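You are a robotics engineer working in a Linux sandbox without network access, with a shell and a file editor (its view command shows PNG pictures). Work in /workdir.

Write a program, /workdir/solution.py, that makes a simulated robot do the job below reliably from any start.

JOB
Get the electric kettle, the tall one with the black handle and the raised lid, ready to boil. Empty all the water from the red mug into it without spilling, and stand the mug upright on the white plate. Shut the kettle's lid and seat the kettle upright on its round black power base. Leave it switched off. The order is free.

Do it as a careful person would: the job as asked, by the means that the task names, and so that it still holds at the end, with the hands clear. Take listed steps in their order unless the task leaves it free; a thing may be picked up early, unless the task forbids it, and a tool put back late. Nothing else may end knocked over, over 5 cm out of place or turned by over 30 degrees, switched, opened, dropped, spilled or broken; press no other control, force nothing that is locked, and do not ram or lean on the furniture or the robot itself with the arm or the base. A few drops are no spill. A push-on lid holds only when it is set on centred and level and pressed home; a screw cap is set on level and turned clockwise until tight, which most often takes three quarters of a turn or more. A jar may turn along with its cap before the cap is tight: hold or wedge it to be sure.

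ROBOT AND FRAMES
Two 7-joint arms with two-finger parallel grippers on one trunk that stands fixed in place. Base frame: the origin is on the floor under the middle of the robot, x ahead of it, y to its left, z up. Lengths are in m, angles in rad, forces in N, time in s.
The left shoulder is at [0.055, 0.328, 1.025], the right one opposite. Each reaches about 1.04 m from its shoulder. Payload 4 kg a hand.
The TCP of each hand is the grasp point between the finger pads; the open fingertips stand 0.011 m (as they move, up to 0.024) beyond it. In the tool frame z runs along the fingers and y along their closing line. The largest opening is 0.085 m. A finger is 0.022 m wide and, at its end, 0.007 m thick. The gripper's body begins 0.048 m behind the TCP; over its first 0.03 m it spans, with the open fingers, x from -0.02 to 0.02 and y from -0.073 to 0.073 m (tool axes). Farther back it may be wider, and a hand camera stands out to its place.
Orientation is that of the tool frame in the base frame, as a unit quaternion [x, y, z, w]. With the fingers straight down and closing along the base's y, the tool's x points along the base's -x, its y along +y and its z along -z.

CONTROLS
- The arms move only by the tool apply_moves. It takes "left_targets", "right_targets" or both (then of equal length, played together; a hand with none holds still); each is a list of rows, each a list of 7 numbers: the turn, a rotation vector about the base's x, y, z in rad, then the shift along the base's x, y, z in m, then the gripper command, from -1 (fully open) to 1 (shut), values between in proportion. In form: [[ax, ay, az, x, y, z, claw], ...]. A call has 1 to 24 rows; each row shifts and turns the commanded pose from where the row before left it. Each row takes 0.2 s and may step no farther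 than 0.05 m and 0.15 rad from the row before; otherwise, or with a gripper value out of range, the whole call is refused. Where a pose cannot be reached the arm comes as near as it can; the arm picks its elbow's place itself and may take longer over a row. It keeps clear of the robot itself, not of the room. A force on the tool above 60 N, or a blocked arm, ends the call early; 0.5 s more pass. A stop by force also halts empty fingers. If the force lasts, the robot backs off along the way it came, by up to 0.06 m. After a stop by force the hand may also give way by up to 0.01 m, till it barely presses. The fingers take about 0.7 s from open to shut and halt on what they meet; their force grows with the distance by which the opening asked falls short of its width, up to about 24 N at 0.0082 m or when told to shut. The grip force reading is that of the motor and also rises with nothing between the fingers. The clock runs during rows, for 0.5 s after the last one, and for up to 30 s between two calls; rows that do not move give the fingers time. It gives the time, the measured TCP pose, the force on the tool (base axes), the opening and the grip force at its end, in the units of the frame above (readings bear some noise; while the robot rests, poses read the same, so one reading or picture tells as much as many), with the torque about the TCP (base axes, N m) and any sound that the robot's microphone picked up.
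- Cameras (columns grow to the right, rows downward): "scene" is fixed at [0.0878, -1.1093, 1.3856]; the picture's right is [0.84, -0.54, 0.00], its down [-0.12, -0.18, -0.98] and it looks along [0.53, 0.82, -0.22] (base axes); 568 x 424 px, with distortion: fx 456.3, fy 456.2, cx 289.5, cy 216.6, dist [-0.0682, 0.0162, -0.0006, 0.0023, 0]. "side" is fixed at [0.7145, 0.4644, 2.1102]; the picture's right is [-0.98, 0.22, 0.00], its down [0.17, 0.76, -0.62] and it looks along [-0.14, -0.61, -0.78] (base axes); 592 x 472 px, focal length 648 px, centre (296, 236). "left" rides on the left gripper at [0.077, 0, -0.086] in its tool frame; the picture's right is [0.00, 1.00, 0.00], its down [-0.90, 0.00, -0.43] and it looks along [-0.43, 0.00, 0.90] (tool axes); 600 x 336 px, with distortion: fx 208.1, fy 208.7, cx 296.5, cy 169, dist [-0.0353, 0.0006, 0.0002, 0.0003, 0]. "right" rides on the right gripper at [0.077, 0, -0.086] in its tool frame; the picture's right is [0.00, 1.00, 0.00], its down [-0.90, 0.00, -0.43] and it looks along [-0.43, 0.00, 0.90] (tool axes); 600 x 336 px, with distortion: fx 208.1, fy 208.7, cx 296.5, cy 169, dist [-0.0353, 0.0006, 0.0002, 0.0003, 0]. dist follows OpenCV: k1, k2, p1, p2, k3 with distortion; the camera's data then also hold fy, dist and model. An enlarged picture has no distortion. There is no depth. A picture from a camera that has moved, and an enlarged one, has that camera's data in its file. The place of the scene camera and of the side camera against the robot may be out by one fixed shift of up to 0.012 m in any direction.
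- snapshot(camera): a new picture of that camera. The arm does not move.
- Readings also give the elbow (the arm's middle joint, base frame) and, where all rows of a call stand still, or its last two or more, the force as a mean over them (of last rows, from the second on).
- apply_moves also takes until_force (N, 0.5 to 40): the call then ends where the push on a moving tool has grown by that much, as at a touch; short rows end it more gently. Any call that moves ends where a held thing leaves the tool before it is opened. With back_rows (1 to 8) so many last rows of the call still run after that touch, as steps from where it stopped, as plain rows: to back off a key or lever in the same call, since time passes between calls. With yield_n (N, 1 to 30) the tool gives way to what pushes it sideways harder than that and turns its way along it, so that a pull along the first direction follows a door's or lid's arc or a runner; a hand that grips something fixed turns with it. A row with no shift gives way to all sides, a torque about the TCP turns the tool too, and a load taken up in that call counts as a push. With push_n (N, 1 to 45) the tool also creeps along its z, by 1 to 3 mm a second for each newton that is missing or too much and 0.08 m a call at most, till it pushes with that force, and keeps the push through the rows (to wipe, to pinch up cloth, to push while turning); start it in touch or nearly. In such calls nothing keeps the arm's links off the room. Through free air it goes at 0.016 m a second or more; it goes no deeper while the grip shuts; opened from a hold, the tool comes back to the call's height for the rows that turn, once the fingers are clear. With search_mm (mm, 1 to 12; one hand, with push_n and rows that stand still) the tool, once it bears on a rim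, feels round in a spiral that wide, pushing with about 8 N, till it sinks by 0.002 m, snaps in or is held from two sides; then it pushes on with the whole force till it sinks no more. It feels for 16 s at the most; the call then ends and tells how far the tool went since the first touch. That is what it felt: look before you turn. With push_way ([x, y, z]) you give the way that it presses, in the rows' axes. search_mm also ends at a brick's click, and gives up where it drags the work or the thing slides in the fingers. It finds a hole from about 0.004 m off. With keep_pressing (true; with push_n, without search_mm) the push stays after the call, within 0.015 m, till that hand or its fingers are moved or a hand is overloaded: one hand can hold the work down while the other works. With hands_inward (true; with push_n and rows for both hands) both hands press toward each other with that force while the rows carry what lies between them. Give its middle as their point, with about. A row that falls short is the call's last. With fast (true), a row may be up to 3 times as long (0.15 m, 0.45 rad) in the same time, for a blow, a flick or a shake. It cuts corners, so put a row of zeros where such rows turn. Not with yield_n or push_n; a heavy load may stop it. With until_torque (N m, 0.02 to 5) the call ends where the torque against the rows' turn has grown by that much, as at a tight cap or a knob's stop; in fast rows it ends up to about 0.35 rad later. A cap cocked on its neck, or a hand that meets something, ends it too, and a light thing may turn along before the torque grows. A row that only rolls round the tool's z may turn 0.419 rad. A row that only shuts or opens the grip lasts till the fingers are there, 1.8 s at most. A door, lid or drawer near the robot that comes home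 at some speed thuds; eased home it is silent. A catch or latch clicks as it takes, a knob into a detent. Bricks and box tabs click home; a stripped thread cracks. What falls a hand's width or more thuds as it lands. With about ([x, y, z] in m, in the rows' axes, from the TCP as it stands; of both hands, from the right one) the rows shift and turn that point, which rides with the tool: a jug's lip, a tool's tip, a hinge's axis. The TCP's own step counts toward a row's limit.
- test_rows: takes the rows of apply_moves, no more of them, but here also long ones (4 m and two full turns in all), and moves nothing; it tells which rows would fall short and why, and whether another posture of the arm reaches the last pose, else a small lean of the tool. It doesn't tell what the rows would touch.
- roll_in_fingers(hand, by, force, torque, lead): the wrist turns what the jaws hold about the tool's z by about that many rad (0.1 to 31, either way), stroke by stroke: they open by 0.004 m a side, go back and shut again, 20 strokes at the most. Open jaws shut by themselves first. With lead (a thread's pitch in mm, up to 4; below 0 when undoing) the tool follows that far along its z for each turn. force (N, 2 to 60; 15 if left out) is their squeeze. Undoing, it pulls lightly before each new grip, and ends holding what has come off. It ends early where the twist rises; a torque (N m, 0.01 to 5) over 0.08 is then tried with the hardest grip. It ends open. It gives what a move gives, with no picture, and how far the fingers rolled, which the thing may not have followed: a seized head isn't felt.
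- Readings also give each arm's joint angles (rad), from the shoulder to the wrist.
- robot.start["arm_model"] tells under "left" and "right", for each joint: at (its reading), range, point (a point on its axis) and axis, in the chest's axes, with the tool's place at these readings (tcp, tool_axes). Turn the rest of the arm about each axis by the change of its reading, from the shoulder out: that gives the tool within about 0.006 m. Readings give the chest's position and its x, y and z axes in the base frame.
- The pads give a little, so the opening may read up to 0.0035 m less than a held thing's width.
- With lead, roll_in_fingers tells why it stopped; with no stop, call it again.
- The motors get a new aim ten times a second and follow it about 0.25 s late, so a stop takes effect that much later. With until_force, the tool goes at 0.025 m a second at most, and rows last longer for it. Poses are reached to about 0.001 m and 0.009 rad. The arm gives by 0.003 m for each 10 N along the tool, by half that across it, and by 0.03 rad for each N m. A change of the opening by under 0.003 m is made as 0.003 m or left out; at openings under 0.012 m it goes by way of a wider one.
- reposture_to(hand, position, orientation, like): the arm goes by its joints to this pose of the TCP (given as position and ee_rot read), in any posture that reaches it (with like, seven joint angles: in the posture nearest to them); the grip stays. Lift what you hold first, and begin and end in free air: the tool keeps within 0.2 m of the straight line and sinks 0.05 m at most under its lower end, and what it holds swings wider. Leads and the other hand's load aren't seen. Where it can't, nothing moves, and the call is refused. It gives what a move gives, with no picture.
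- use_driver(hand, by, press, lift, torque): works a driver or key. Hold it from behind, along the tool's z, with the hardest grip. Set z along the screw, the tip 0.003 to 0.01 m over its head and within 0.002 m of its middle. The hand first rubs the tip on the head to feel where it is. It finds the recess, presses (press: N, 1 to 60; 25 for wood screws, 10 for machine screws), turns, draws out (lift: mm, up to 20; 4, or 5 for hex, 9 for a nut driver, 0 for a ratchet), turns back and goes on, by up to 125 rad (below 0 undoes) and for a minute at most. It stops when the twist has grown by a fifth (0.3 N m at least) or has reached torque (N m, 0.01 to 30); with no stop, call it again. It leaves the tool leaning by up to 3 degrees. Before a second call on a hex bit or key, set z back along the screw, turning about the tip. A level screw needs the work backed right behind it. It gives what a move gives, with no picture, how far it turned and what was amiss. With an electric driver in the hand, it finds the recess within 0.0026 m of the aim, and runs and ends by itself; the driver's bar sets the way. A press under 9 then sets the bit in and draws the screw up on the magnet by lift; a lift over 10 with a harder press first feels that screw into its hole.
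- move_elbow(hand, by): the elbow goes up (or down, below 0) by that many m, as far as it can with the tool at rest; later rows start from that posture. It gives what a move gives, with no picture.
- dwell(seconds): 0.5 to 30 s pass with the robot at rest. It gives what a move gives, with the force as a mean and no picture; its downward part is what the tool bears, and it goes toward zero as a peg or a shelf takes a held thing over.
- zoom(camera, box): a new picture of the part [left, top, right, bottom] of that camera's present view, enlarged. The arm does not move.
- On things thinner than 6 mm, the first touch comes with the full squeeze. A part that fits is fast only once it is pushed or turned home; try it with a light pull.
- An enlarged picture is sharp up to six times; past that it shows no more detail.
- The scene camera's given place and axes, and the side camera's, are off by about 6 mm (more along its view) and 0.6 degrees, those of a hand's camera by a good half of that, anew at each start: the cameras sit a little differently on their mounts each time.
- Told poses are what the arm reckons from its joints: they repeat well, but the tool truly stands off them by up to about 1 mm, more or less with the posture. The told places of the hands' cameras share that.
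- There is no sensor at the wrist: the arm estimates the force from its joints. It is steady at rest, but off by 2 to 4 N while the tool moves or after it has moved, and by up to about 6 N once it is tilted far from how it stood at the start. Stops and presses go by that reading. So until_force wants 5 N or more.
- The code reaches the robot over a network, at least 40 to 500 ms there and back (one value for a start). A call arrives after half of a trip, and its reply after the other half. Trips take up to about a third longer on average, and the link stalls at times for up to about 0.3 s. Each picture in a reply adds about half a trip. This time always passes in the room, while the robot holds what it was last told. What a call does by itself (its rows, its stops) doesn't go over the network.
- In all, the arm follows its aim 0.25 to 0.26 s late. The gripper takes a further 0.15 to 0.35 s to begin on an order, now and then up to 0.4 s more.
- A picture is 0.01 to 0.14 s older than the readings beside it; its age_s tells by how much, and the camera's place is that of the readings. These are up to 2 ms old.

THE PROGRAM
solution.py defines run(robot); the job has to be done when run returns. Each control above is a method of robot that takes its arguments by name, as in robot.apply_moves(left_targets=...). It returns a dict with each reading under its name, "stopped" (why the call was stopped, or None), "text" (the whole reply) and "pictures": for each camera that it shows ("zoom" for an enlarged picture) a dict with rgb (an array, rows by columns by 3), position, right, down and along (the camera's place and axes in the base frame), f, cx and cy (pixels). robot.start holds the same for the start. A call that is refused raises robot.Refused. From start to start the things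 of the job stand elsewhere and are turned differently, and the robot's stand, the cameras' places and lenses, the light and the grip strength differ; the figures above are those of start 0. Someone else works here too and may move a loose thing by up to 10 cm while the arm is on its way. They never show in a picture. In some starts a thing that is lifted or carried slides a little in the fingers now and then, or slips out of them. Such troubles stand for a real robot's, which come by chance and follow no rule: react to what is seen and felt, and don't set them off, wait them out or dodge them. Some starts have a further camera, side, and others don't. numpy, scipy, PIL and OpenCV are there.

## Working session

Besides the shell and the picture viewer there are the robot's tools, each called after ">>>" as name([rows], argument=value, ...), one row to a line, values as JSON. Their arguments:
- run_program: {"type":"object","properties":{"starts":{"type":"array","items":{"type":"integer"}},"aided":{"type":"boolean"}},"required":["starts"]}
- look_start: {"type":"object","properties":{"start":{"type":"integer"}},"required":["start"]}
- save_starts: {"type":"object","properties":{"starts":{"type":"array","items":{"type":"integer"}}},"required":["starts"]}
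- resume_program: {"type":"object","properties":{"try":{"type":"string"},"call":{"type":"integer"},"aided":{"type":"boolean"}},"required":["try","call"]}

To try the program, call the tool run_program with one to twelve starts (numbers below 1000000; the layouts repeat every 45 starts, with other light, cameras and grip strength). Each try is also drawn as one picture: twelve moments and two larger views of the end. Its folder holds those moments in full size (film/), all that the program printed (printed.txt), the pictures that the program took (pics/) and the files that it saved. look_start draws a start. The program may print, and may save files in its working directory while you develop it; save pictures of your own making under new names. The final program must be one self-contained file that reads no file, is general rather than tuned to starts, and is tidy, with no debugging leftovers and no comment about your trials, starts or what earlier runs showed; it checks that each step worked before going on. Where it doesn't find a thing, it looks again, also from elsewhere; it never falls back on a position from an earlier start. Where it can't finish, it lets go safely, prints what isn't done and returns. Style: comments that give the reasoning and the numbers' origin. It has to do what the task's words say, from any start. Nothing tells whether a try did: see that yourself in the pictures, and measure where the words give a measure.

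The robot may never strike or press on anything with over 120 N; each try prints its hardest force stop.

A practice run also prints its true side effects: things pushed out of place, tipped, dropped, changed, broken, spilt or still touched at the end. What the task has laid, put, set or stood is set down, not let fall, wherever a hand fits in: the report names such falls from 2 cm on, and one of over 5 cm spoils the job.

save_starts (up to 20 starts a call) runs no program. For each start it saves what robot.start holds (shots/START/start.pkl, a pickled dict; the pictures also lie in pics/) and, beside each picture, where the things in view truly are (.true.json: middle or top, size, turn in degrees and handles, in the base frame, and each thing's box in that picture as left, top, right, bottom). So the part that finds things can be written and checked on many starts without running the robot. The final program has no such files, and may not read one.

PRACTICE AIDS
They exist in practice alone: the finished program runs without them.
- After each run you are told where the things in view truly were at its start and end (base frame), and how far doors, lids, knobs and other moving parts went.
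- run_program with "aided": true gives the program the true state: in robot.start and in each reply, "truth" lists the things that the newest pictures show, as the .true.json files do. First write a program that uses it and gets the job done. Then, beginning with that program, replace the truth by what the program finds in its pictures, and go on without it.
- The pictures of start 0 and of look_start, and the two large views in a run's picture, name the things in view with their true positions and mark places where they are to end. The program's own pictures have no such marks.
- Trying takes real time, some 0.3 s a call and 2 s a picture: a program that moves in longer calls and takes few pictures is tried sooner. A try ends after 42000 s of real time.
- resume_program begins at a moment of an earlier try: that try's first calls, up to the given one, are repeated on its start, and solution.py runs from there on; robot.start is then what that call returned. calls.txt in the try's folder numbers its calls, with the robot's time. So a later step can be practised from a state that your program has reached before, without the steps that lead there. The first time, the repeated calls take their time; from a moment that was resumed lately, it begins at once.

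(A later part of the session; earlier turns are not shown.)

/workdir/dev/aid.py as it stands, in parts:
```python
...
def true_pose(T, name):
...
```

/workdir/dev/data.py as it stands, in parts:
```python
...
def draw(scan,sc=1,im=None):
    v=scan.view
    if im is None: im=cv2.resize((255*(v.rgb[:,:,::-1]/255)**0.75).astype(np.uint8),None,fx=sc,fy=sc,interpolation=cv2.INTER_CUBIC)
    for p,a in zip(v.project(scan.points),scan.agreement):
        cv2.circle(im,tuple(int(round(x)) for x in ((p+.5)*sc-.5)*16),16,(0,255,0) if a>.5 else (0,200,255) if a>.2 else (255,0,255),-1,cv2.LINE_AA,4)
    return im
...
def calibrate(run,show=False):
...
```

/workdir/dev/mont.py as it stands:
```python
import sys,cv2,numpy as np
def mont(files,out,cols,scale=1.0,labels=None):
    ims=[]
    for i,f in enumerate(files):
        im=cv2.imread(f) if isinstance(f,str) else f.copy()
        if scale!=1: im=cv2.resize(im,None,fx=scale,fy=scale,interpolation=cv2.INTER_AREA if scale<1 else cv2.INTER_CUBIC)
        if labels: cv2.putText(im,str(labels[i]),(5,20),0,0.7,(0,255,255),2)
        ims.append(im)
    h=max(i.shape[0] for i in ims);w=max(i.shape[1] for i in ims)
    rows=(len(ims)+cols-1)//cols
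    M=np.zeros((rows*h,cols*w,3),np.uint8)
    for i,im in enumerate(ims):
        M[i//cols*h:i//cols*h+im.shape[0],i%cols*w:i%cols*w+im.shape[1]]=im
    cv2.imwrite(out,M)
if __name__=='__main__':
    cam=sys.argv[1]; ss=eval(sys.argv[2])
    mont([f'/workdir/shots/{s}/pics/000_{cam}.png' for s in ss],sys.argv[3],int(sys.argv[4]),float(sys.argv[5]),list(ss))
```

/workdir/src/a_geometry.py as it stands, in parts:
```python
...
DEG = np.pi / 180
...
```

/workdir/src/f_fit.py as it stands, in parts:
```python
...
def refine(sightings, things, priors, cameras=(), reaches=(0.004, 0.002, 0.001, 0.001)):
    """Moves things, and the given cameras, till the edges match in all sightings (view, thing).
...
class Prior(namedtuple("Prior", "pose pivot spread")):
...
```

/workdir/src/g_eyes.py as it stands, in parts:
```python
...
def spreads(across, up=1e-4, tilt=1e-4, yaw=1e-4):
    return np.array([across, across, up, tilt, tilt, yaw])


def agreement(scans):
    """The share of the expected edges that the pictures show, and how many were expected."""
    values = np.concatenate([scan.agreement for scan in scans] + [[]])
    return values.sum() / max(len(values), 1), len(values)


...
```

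View /workdir/v/a.png

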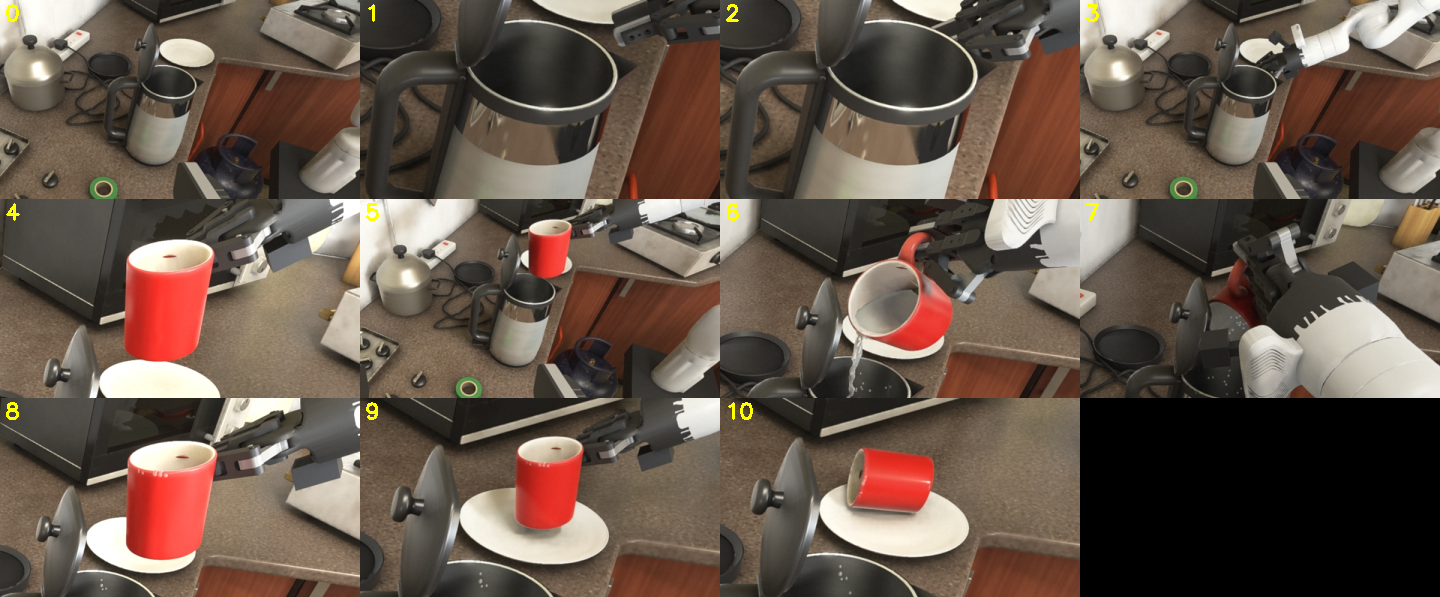

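```bash
cd /workdir && python3 dev/held.py 018_start4,018_start2 kettle 12
```

```text
018_start4 True [('r', 136, 0.57), ('l', 66, 0.7)] err [0.6 0.8 2.7] tilt 6/7 yaw 70/70 chg 7 0.2s
018_start4 True [('r', 136, 0.57), ('l', 45, 0.64)] err [0.4 1.7 1.4] tilt 4/4 yaw 68/67 chg 5 0.2s
018_start4 True [('r', 131, 0.58), ('l', 56, 0.63)] err [1.  0.2 0.2] tilt 2/2 yaw 65/64 chg 4 0.2s
018_start4 True [('r', 129, 0.62), ('l', 133, 0.75)] err [0.9 1.  1.3] tilt 3/3 yaw 80/79 chg 2 0.2s
018_start4 True [('r', 127, 0.62), ('l', 121, 0.76)] err [ 0.5 -0.3  1. ] tilt 1/1 yaw 79/78 chg 2 0.2s
018_start4 True [('r', 126, 0.62), ('l', 118, 0.76)] err [0.5 0.7 0.1] tilt 1/0 yaw 78/77 chg 1 0.1s
018_start2 True [('r', 149, 0.51), ('l', 319, 0.69)] err [-0.2  0.9 -0.8] tilt 10/10 yaw 152/151 chg 10 0.3s
018_start2 True [('r', 163, 0.56), ('l', 289, 0.75)] err [-0.   1.2  0.6] tilt 10/10 yaw 150/149 chg 9 0.2s
018_start2 True [('r', 161, 0.57), ('l', 282, 0.77)] err [0.9 0.5 0.2] tilt 9/8 yaw 147/147 chg 9 0.3s
018_start2 True [('r', 146, 0.61), ('l', 122, 0.77)] err [-1.1  3.4  1.8] tilt 9/8 yaw 71/71 chg 9 0.2s
018_start2 True [('r', 128, 0.56), ('l', 106, 0.73)] err [-1.2  4.3  2.3] tilt 5/4 yaw 64/64 chg 8 0.2s
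018_start2 True [('r', 125, 0.62), ('l', 112, 0.61)] err [0.  3.7 1.7] tilt 3/2 yaw 63/61 chg 3 0.2s
```

View /workdir/v/a.png

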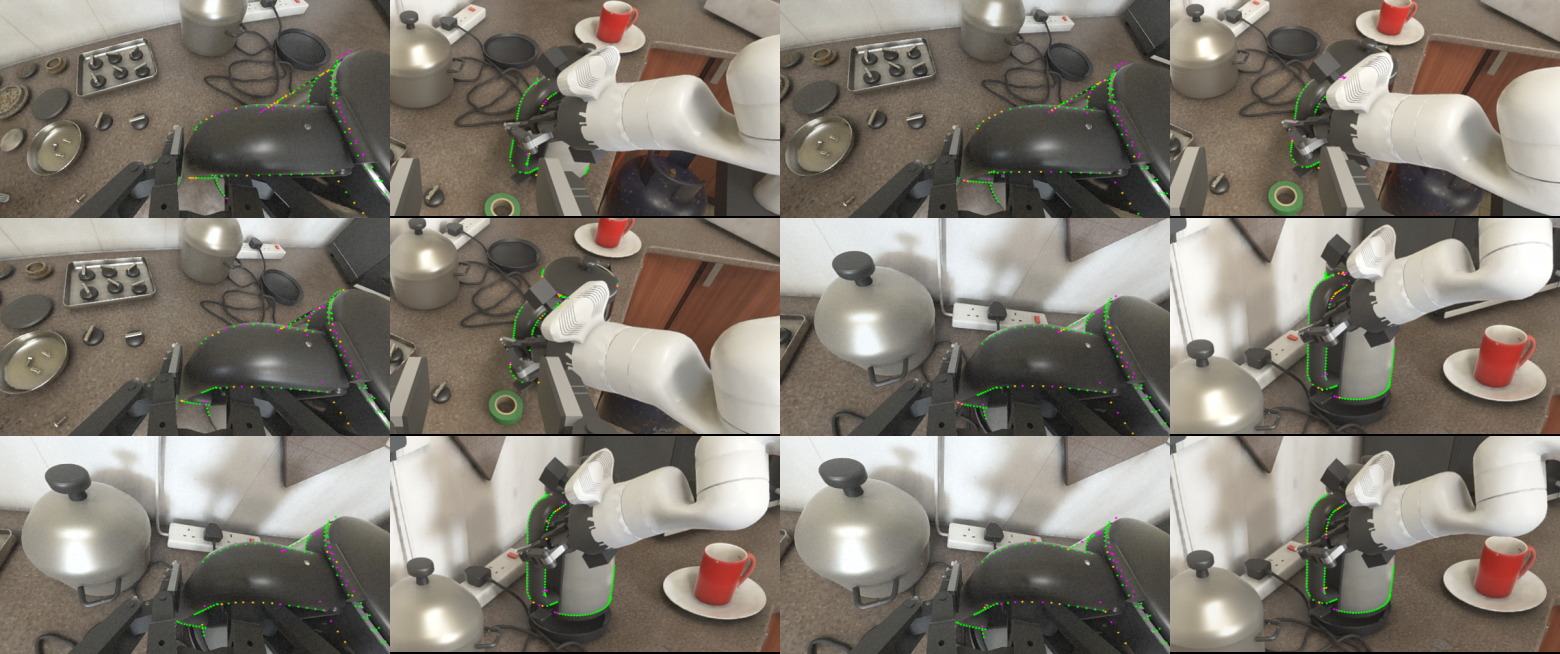

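```bash
cd /workdir && python3 - <<'E'
import sys; sys.path.insert(0,'/workdir/dev')
from data import *
ims=[]
for r,ids in (('018_start2',(69,70,75)),('018_start4',(81,82,87))):
    V,things,_=calibrate(r); k=things[1]
    for i in ids:
        v=V[i]; k.pose=true_pose(v.e['T'],'kettle'); k.lid=v.e['T']['kettle lid']['now']*DEG
        sc,_=refine([(v,k)],things,{k:Prior(k.pose,k.place,spreads(.003,.001,.003,.03))}); print(r,i,k.lid/DEG,sc[0].agreement.mean())
        ims.append(draw(sc[0],1.3))
mont(ims,'/workdir/v/a.png',2,1)
E
```

```text
018_start2 69 -0.0 0.752435944650528
018_start2 70 -0.0 0.7471304573335829
018_start2 75 -0.0 0.5821790419374295
018_start4 81 -0.0 0.7790474278664274
018_start4 82 -0.0 0.7523885886158725
018_start4 87 -0.0 0.7415445415762284
```

View /workdir/v/a.png

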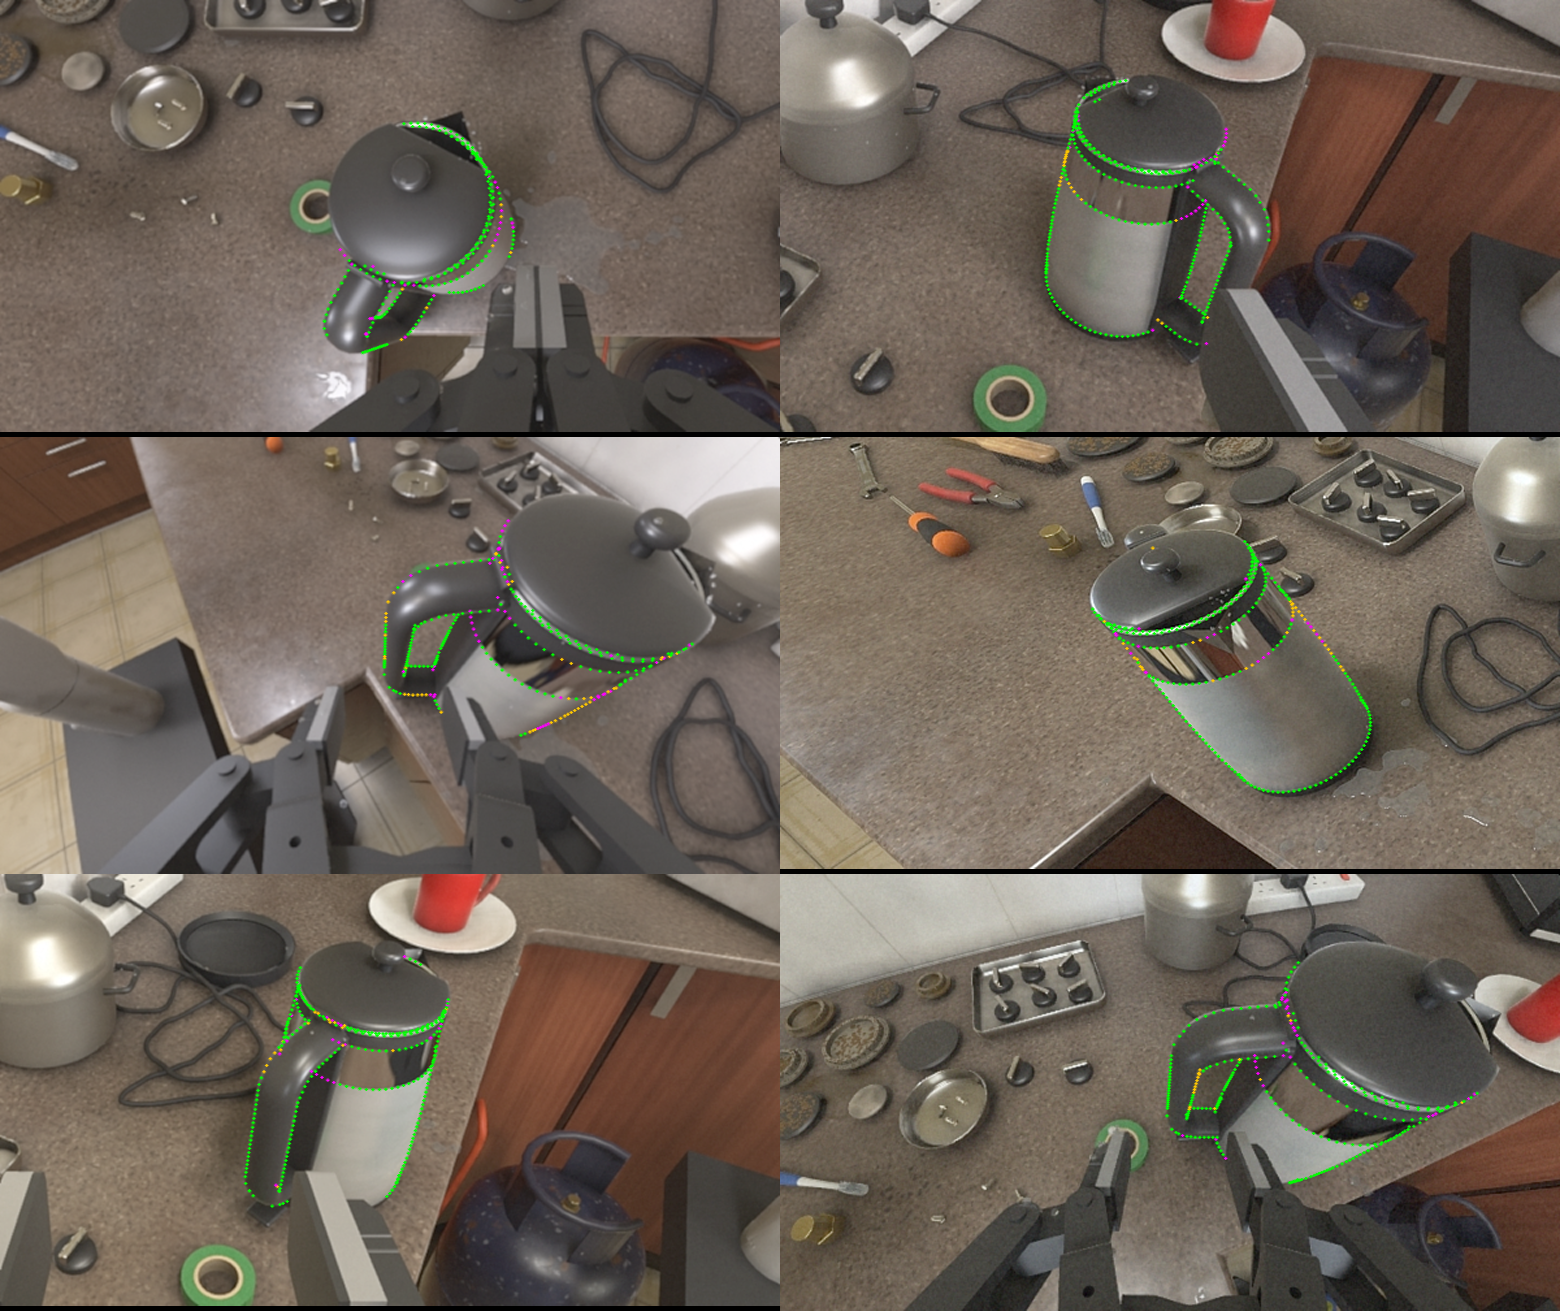

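```bash
cd /workdir && grep -h -A40 "shut_lid" runs/018_start2/out.txt runs/018_start4/out.txt | sed 's/M(\[[^)]*)//' | cut -c1-200 | head -64
```

```text
-- shut_lid
touch [ 0.0002077  -0.00070851  0.00032153] [0.3 0.5 2.4] t206.6  K([0.538, 0.02, 1.031], 152.0, 0) lid 2.9
press [ 7.07697557e-04 -4.08509665e-04  2.15329568e-05] [0.2 0.3 5.2] t207.7  K([0.538, 0.02, 1.031], 152.0, 0) lid 2.6
press [ 0.0007077  -0.00060851 -0.00037847] [0.5 0.2 8.7] t208.8  K([0.538, 0.02, 1.031], 152.0, 0) lid 2.4
press [ 0.0007077  -0.00070851 -0.00077847] [ 0.7  0.4 11.8] t210.0  K([0.538, 0.02, 1.031], 152.0, 0) lid 2.1
press [ 0.0007077  -0.00090851 -0.00107847] [ 1.9  0.  14.2] t211.2  K([0.538, 0.02, 1.031], 152.0, 0) lid 2.0
   [119] > heard: click
press [ 0.0015077  -0.00120851 -0.00367847] [ 2.6 -1.  15.4] t212.3  K([0.538, 0.02, 1.031], 152.0, 0) lid -0.0
-- seat_kettle
carry 0.0312 None t242.9  K([0.524, 0.026, 1.044], 151.0, 9) lid -0.0
carry 0.0359 None t246.3  K([0.496, 0.03, 1.044], 149.0, 10) lid -0.0
carry 0.0395 None t251.7  K([0.47, 0.028, 1.042], 147.0, 8) lid -0.0
carry 0.0416 None t269.5  K([0.686, -0.585, 1.067], 70.0, 8) lid -0.0
carry 0.0416 None t274.0  K([0.678, -0.583, 1.068], 64.0, 4) lid -0.0
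carry 0.0416 None t278.3  K([0.687, -0.588, 1.061], 61.0, 2) lid -0.0
down [  1.7   0.2 -10.1] t282.5  K([0.686, -0.587, 1.049], 61.0, 3) lid -0.0 [ 0.68   -0.615   0.9195]
seated [-0.0132  0.0043  0.0201] t290.1  K([0.686, -0.586, 1.049], 61.0, 3) lid -0.0
--
-- shut_lid
touch [0.00020749 0.00025553 0.00213051] [3.4 0.4 1.8] t158.1  K([0.579, -0.048, 1.031], 23.0, 0) lid 2.8
press [7.49299934e-06 1.55525853e-04 1.63050611e-03] [3.5 0.  5.9] t158.8  K([0.579, -0.048, 1.031], 23.0, 0) lid 2.5
press [-1.92507001e-04 -4.44741466e-05  8.30506114e-04] [ 3.  -0.6 10.4] t159.6  K([0.579, -0.048, 1.031], 23.0, 0) lid 2.2
press [-0.00029251 -0.00014447  0.00043051] [ 2.2 -1.1 13.6] t160.3  K([0.579, -0.048, 1.031], 23.0, 0) lid 1.9
   [121] > heard: click
press [-0.00129251 -0.00054447 -0.00206949] [ 0.5 -3.  15.5] t161.1  K([0.579, -0.048, 1.031], 23.0, 0) lid -0.0
-- seat_kettle
carry 0.0255 None t203.7  K([0.571, -0.024, 1.031], 74.0, 0) lid -0.0
RETRY the kettle had to be turned first t215.9  K([0.571, -0.024, 1.031], 74.0, 0) lid -0.0
-- seat_kettle
carry 0.03 None t238.1  K([0.57, -0.009, 1.048], 70.0, 7) lid -0.0
carry 0.0315 None t240.6  K([0.566, 0.007, 1.053], 67.0, 4) lid -0.0
carry 0.0327 None t242.3  K([0.559, 0.019, 1.053], 64.0, 2) lid -0.0
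carry 0.0339 None t252.1  K([0.795, -0.315, 1.07], 79.0, 3) lid -0.0
carry 0.0339 None t253.6  K([0.797, -0.319, 1.072], 78.0, 1) lid -0.0
carry 0.0339 None t255.9  K([0.797, -0.32, 1.062], 77.0, 0) lid -0.0
down [ -0.4   3.2 -11.8] t259.0  K([0.797, -0.319, 1.047], 78.0, 1) lid -0.0 [ 0.793  -0.346   0.9205]
seated [-0.0032  0.0006  0.0163] t265.4  K([0.797, -0.318, 1.047], 77.0, 1) lid -0.0
```

```bash
cd /workdir; ls; wc -l src/*.py dev/*.py; cat dev/build.sh
```

```text
__pycache__
dev
pics
runs
shots
solution.py
src
start0
v
   158 src/a_geometry.py
   188 src/b_things.py
   211 src/c_arm.py
   253 src/d_plan.py
    84 src/e_camera.py
   137 src/f_fit.py
   214 src/g_eyes.py
   305 src/h_job.py
    18 dev/acc.py
    37 dev/aid.py
    45 dev/aid_eyes.py
    58 dev/data.py
    37 dev/det.py
    22 dev/e1.py
    34 dev/e2.py
    27 dev/e3.py
     7 dev/e4.py
     9 dev/e5.py
    29 dev/e6.py
     9 dev/e7.py
     9 dev/e8.py
    15 dev/fing.py
    11 dev/g1.py
    11 dev/g2.py
    20 dev/g3.py
    27 dev/held.py
    25 dev/lay.py
    93 dev/lib0.py
    17 dev/mont.py
    12 dev/pdbg.py
     9 dev/pm.py
    26 dev/ptest.py
    16 dev/ptest2.py
    11 dev/quick.py
    54 dev/shape.py
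    31 dev/survey_only.py
    26 dev/sv.py
    12 dev/sv2.py
    14 dev/tab.py
    26 dev/util.py
  2347 total
#!/bin/bash
# usage: build.sh [extra dev files...]   -> solution.py
cd /workdir; cat src/*.py "$@" > solution.py; python3 -m py_compile solution.py
```

```bash
cd /workdir; cat src/a_geometry.py src/b_things.py
```

```text
"""Empty the red mug into the kettle, stand it on the plate, shut the lid and seat the kettle.

The things are found with the hand cameras, by fitting their measured shapes to the pictures.
The right hand does the work; the left one watches, and helps where it reaches better.
Every move is picked from many candidates with a model of the arm and of what stands around.
Lengths are in m and angles in rad. A pose is a 4 x 4 matrix in the base frame.
"""
from collections import namedtuple

import cv2
import numpy as np
from scipy.optimize import least_squares
from scipy.spatial import ConvexHull
from scipy.spatial.transform import Rotation

DEG = np.pi / 180
UP = np.array([0.0, 0.0, 1.0])
COUNTER = 0.92  # height of the worktop


class Failed(Exception):
    """A step cannot be finished; the message says why."""


# ---------------------------------------------------------------- geometry

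def norm(v):
    return np.sqrt(np.einsum("...i,...i", v, v))


def unit(v):
    v = np.asarray(v, float)
    return v / (norm(v)[..., None] + 1e-12)


def wrap(angle):
    return (angle + np.pi) % (2 * np.pi) - np.pi


def heading(azimuth):
    return np.stack([np.cos(azimuth), np.sin(azimuth), np.zeros_like(azimuth)], -1)


def bearing(v):
    return np.arctan2(v[..., 1], v[..., 0])


def pose(place=(0, 0, 0), turn=(0, 0, 0)):
    """Poses from places and rotation vectors."""
    place, turn = np.broadcast_arrays(np.asarray(place, float), np.asarray(turn, float))
    out = np.zeros(place.shape[:-1] + (4, 4))
    matrices = Rotation.from_rotvec(turn.reshape(-1, 3).copy()).as_matrix()
    out[..., :3, :3] = matrices.reshape(place.shape + (3,))
    out[..., :3, 3] = place
    out[..., 3, 3] = 1
    return out


def standing(place, yaw=0.0):
    return pose(place, np.multiply.outer(yaw, UP))


def aimed(place, azimuth, pitch):
    """The tool pointing along an azimuth and pitched down, with its camera on top."""
    level = pose(turn=np.pi * unit([1, 0, 1]))
    return standing(place, azimuth) @ pose(turn=np.multiply.outer(pitch, [0, 1, 0])) @ level


def origin(frame):
    return frame[..., :3, 3]


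def yaw_of(frame):
    return bearing(frame[..., :3, 0])


def tilt_of(frame):
    return np.arccos(np.clip(frame[..., 2, 2], -1, 1))


def inverse(frame):
    return np.linalg.inv(frame)


def apply(frame, points):
    """Points (n x 3) of a frame, or of each of many frames, in the base frame."""
    return points @ np.swapaxes(frame[..., :3, :3], -1, -2) + frame[..., None, :3, 3]


def shifted(frame, by):
    return pose(by) @ frame


def backed(tool, by):
    return tool @ pose([0, 0, -by])


def turned(frame, about, turn):
    about = np.asarray(about, float)
    return pose(about, turn) @ pose(-about) @ frame


def turn_between(first, last):
    change = last[..., :3, :3] @ np.swapaxes(first[..., :3, :3], -1, -2)
    return Rotation.from_matrix(change.reshape(-1, 3, 3)).as_rotvec().reshape(change.shape[:-1])


def line(first, last, steps):
    """Poses on the straight way from first (left out) to last, along a new last list axis."""
    first, last = np.broadcast_arrays(first, last)
    part = np.linspace(0, 1, steps + 1)[1:, None]
    out = pose(turn=turn_between(first, last)[..., None, :] * part) @ first[..., None, :, :]
    out[..., :3, 3] = origin(first)[..., None, :] + (origin(last) - origin(first))[..., None, :] * part
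    return out


def route(keys, steps):
    """Straight legs through key poses, the first one included."""
    keys = np.broadcast_arrays(*keys)
    legs = [line(a, b, n) for a, b, n in zip(keys, keys[1:], steps)]
    return np.concatenate([keys[0][..., None, :, :]] + legs, -3)


def choices(*values):
    """All combinations of the values, as one flat array for each."""
    return [grid.ravel() for grid in np.meshgrid(*values, indexing="ij")]


def circle(radius, height, count):
    return radius * heading(np.arange(count) * 2 * np.pi / count) + height * UP


def resampled(corners, step):
    """Points at even steps along a polyline."""
    run = np.r_[0, np.cumsum(norm(np.diff(corners, axis=0)))]
    at = np.linspace(0, run[-1], int(run[-1] / step) + 2)
    return np.column_stack([np.interp(at, run, column) for column in corners.T])


def spheres(centres, radius):
    centres = np.asarray(centres, float).reshape(-1, 3)
    return np.column_stack([centres, np.full(len(centres), radius)])


def to_polyline(points, corners):
    nearest = np.inf
    for a, b in zip(corners, corners[1:]):
        along = np.clip((points - a) @ (b - a) / ((b - a) @ (b - a)), 0, 1)
        nearest = np.minimum(nearest, norm(points - a - along[..., None] * (b - a)))
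    return nearest


def to_cylinder(points, radius, low, high):
    """Signed distance to a solid cylinder round the z axis."""
    out = np.hypot(points[..., 0], points[..., 1]) - radius
    over = np.maximum(low - points[..., 2], points[..., 2] - high)
    return np.hypot(np.maximum(out, 0), np.maximum(over, 0)) + np.minimum(np.maximum(out, over), 0)


# ---------------------------------------------------------------- edges
# An edge is a row of numbers: a point, the edge's direction there, a direction that leads out across
# it, its cue, and whether it shows only as part of the thing's outline.

# What the colour does on the way out across an edge, as weights of red, green and blue.
RED, WHITE, DARK, ANY = range(4)
CUES = np.array([[-0.8, 0.4, 0.4], [0, -0.5, -0.5], [1.3, 0.3, -0.6], [0, 0, 0]])
SPACING = 0.005


def edges(points, along, outward, cue, outline):
    return np.column_stack([points, along, outward, np.full((len(points), 2), [cue, outline])])


def ring(radius, height, cue, outline=False):
    outward = circle(1, 0, int(2 * np.pi * radius / SPACING))
    return edges(radius * outward + height * UP, np.cross(UP, outward), outward, cue, outline)


def flanks(wall, eye, cue):
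    """The two lines along which a round wall (rows of height and radius) turns away from the eye."""
    z, radius = resampled(wall, SPACING).T
    slope = np.gradient(radius, z)
    half = np.arccos(np.clip((radius + slope * (eye[2] - z)) / norm(eye[:2]), -1, 1))
    seen = (half > 0.3) & (half < np.pi - 0.3)
    z, radius, slope, half = (np.tile(column[seen], 2)[:, None] for column in (z, radius, slope, half))
    outward = heading(bearing(eye) + half[:, 0] * np.repeat([1, -1], seen.sum()))
    return edges(radius * outward + z * UP, UP + slope * outward, outward, cue, True)


def tube(corners, thick, wide, eye, cue, outline):
    """The two sides of a handle in the x-z plane, whose oval section has these half axes."""
    middle = resampled(corners, SPACING)
    along = unit(np.gradient(middle, axis=0))
    across = unit(np.cross(along, eye - middle))
    scale = np.array([thick, wide, thick])
    offset = scale * unit(scale * across)
    return np.vstack([edges(middle + side * offset, along, side * across, cue, outline) for side in (1, -1)])


def placed(rows, frame):
    turn = frame[:3, :3].T
    return np.column_stack([apply(frame, rows[:, :3]), rows[:, 3:6] @ turn, rows[:, 6:9] @ turn, rows[:, 9:]])


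# ---------------------------------------------------------------- the things
# Sizes are measured on enlarged pictures. Each thing's frame lies in the middle of its foot,
# with z up and x toward its handle. REACH is the radius of a ball round its middle that holds all
# of it; AROUND is how much free worktop is counted on beside it.

class Thing:
    HANDLE = None

    def __init__(self):
        self.pose = None

    @property
    def place(self):
        return origin(self.pose)

    @property
    def middle(self):
        return self.place + self.pose[:3, 2] * self.HEIGHT / 2

    def distance(self, points):
        """Signed distance of points in the base frame to the thing."""
        return self.solid((points - self.place) @ self.pose[:3, :3])


class Mug(Thing):
    name = "mug"
    RADIUS, HEIGHT, REACH, AROUND = 0.039, 0.095, 0.09, 0.09
    HANDLE = np.array([[0.041, 0, 0.073], [0.0463, 0, 0.081], [0.053, 0, 0.083], [0.0624, 0, 0.0786],
                       [0.070, 0, 0.068], [0.072, 0, 0.0575], [0.0696, 0, 0.0475], [0.0633, 0, 0.036],
                       [0.056, 0, 0.0265], [0.047, 0, 0.0204], [0.0395, 0, 0.014]])
    GRIP, SKEW, SHORT, PITCHES = np.array([0.0695, 0, 0.056]), 100 * DEG, 0.007, (25, 18, 35)
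    GAP, WIDTH = 0.024, 0.013
    MARK = 0.0966, [(0.0385, WHITE)], RED

    def solid(self, points):
        return np.minimum(to_cylinder(points, self.RADIUS, 0, self.HEIGHT), to_polyline(points, self.HANDLE) - 0.0045)

    def edges(self, eye):
        wall = np.array([[0.007, 0.0381], [0.09, 0.0399]])
        return np.vstack([ring(0.0382, 0.0966, WHITE), ring(0.0381, 0.006, RED, True), flanks(wall, eye, RED),
                          tube(self.HANDLE, 0.0046, 0.0072, eye, RED, True)])

    def hull(self):
        wall = [circle(self.RADIUS - 0.004, z, 14) for z in np.linspace(0.004, self.HEIGHT - 0.004, 5)]
        return np.vstack([spheres(wall, 0.005), spheres(resampled(self.HANDLE, 0.015), 0.007)])


class Kettle(Thing):
    name = "kettle"
    RADIUS, HEIGHT, REACH, AROUND = 0.0675, 0.215, 0.23, 0.12
    WALL = np.array([[0.014, 0.067], [0.05, 0.0675], [0.10, 0.0657], [0.165, 0.0603], [0.215, 0.055]])  # z, radius
    HANDLE = np.array([[0.060, 0, 0.207], [0.092, 0, 0.2045], [0.105, 0, 0.197], [0.1124, 0, 0.182],
                       [0.115, 0, 0.073], [0.108, 0, 0.059], [0.096, 0, 0.051], [0.070, 0, 0.0454]])
    GRIP, SKEW, SHORT, PITCHES = np.array([0.1135, 0, 0.15]), 94 * DEG, 0.003, (40, 30, 50, 20)
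    GAP, WIDTH = 0.046, 0.026
    MARK = 0.215, [(0.0525, DARK), (0.058, WHITE)], DARK
    SWITCH = np.array([[0.070, 0, 0.022], [0.108, 0, 0.023]])
    SPOUT = np.array([[-0.052, 0, 0.195], [-0.062, 0, 0.211]])
    HINGE = np.array([0.0595, 0, 0.219])
    KNOB = np.array([-0.016, 0, 0.026])  # its top, from the middle of the lid
    RAISED = 82 * DEG

    def __init__(self):
        super().__init__()
        self.lid = self.RAISED

    def lid_frame(self):
        """The middle of the lid in the kettle's frame; z is the lid's outer side."""
        return pose(self.HINGE, [0, self.lid, 0]) @ pose([-0.057, 0, 0])

    def solid(self, points):
        on_lid = apply(inverse(self.lid_frame()), points)
        return np.minimum.reduce([
            to_cylinder(points, np.interp(points[..., 2], *self.WALL.T), 0, self.HEIGHT),
            to_polyline(points, self.HANDLE) - 0.013,
            to_polyline(points, self.SWITCH) - 0.011,
            to_polyline(points, self.SPOUT) - 0.007,
            np.maximum(to_cylinder(on_lid, 0.057, -0.002, 0.007), -0.047 - on_lid[..., 0]),  # cut off at the spout
            to_cylinder(on_lid - self.KNOB, 0.012, -0.02, 0)])

    def edges(self, eye):
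        lid = ring(0.057, 0, ANY)
        return np.vstack([
            ring(0.0538, self.HEIGHT, DARK), ring(0.0565, self.HEIGHT, WHITE),  # the bright rim
            ring(0.0567, 0.201, ANY), ring(0.0607, 0.165, ANY),  # the chrome band
            ring(0.0668, 0.014, ANY), flanks(self.WALL, eye, ANY), tube(self.HANDLE, 0.0098, 0.0164, eye, ANY, False),
            placed(lid[lid[:, 0] > -0.043], self.lid_frame())])

    def hull(self):
        wall = [circle(radius - 0.011, z, 12) for z, radius in self.WALL]
        rest = np.vstack([resampled(self.HANDLE, 0.03), self.SWITCH, self.SPOUT])
        return np.vstack([spheres(wall, 0.013), spheres(rest, 0.013)])


class Plate(Thing):
    name = "plate"
    RADIUS, HEIGHT, REACH, AROUND = 0.1, 0.0208, 0.1, 0.03
    FLOOR = 0.0065
    MARK = 0.0208, [(0.0997, WHITE)], WHITE

    def solid(self, points):
        return to_cylinder(points, self.RADIUS, 0, self.HEIGHT)

    def edges(self, eye):
        return ring(0.0997, self.HEIGHT, WHITE)


class Base(Thing):
    name = "power base"
    RADIUS, HEIGHT, REACH, AROUND = 0.078, 0.023, 0.08, 0.02
    FLOOR = 0.016
    MARK = 0.02, [(0.0774, DARK)], DARK

    def solid(self, points):
        return to_cylinder(points, self.RADIUS, 0, self.HEIGHT)

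    def edges(self, eye):
        return np.vstack([ring(0.0774, 0.0226, DARK, True), ring(0.078, 0.002, DARK, True), ring(0.067, 0.0158, ANY)])

    def seat(self):
        return standing(apply(self.pose, self.FLOOR * UP[None])[0])


class Fingers(Thing):
    """The light strips on top of a hand's open pads. They show where its camera truly sits."""
    TOP, INNER, OUTER, ROOT = 0.011, 0.0442, 0.0494, -0.0261

    def __init__(self, arm):
        self.pose = arm.pose

    def solid(self, points):
        return np.ones(points.shape[:-1])

    def edges(self, eye):
        parts = []
        for side in (-1, 1):
            for across, outward in ((self.INNER, -side), (self.OUTER, side)):
                points = np.linspace([self.TOP, side * across, self.ROOT + 0.004], [self.TOP, side * across, -0.003], 24)
                parts.append(edges(points, [UP] * 24, [[0, outward, 0]] * 24, WHITE, False))
            points = np.linspace([self.TOP, side * 0.046, self.ROOT], [self.TOP, side * 0.048, self.ROOT], 12)
            parts.append(edges(points, [[0, 1, 0]] * 12, [-UP] * 12, WHITE, False))
        return np.vstack(parts)
```

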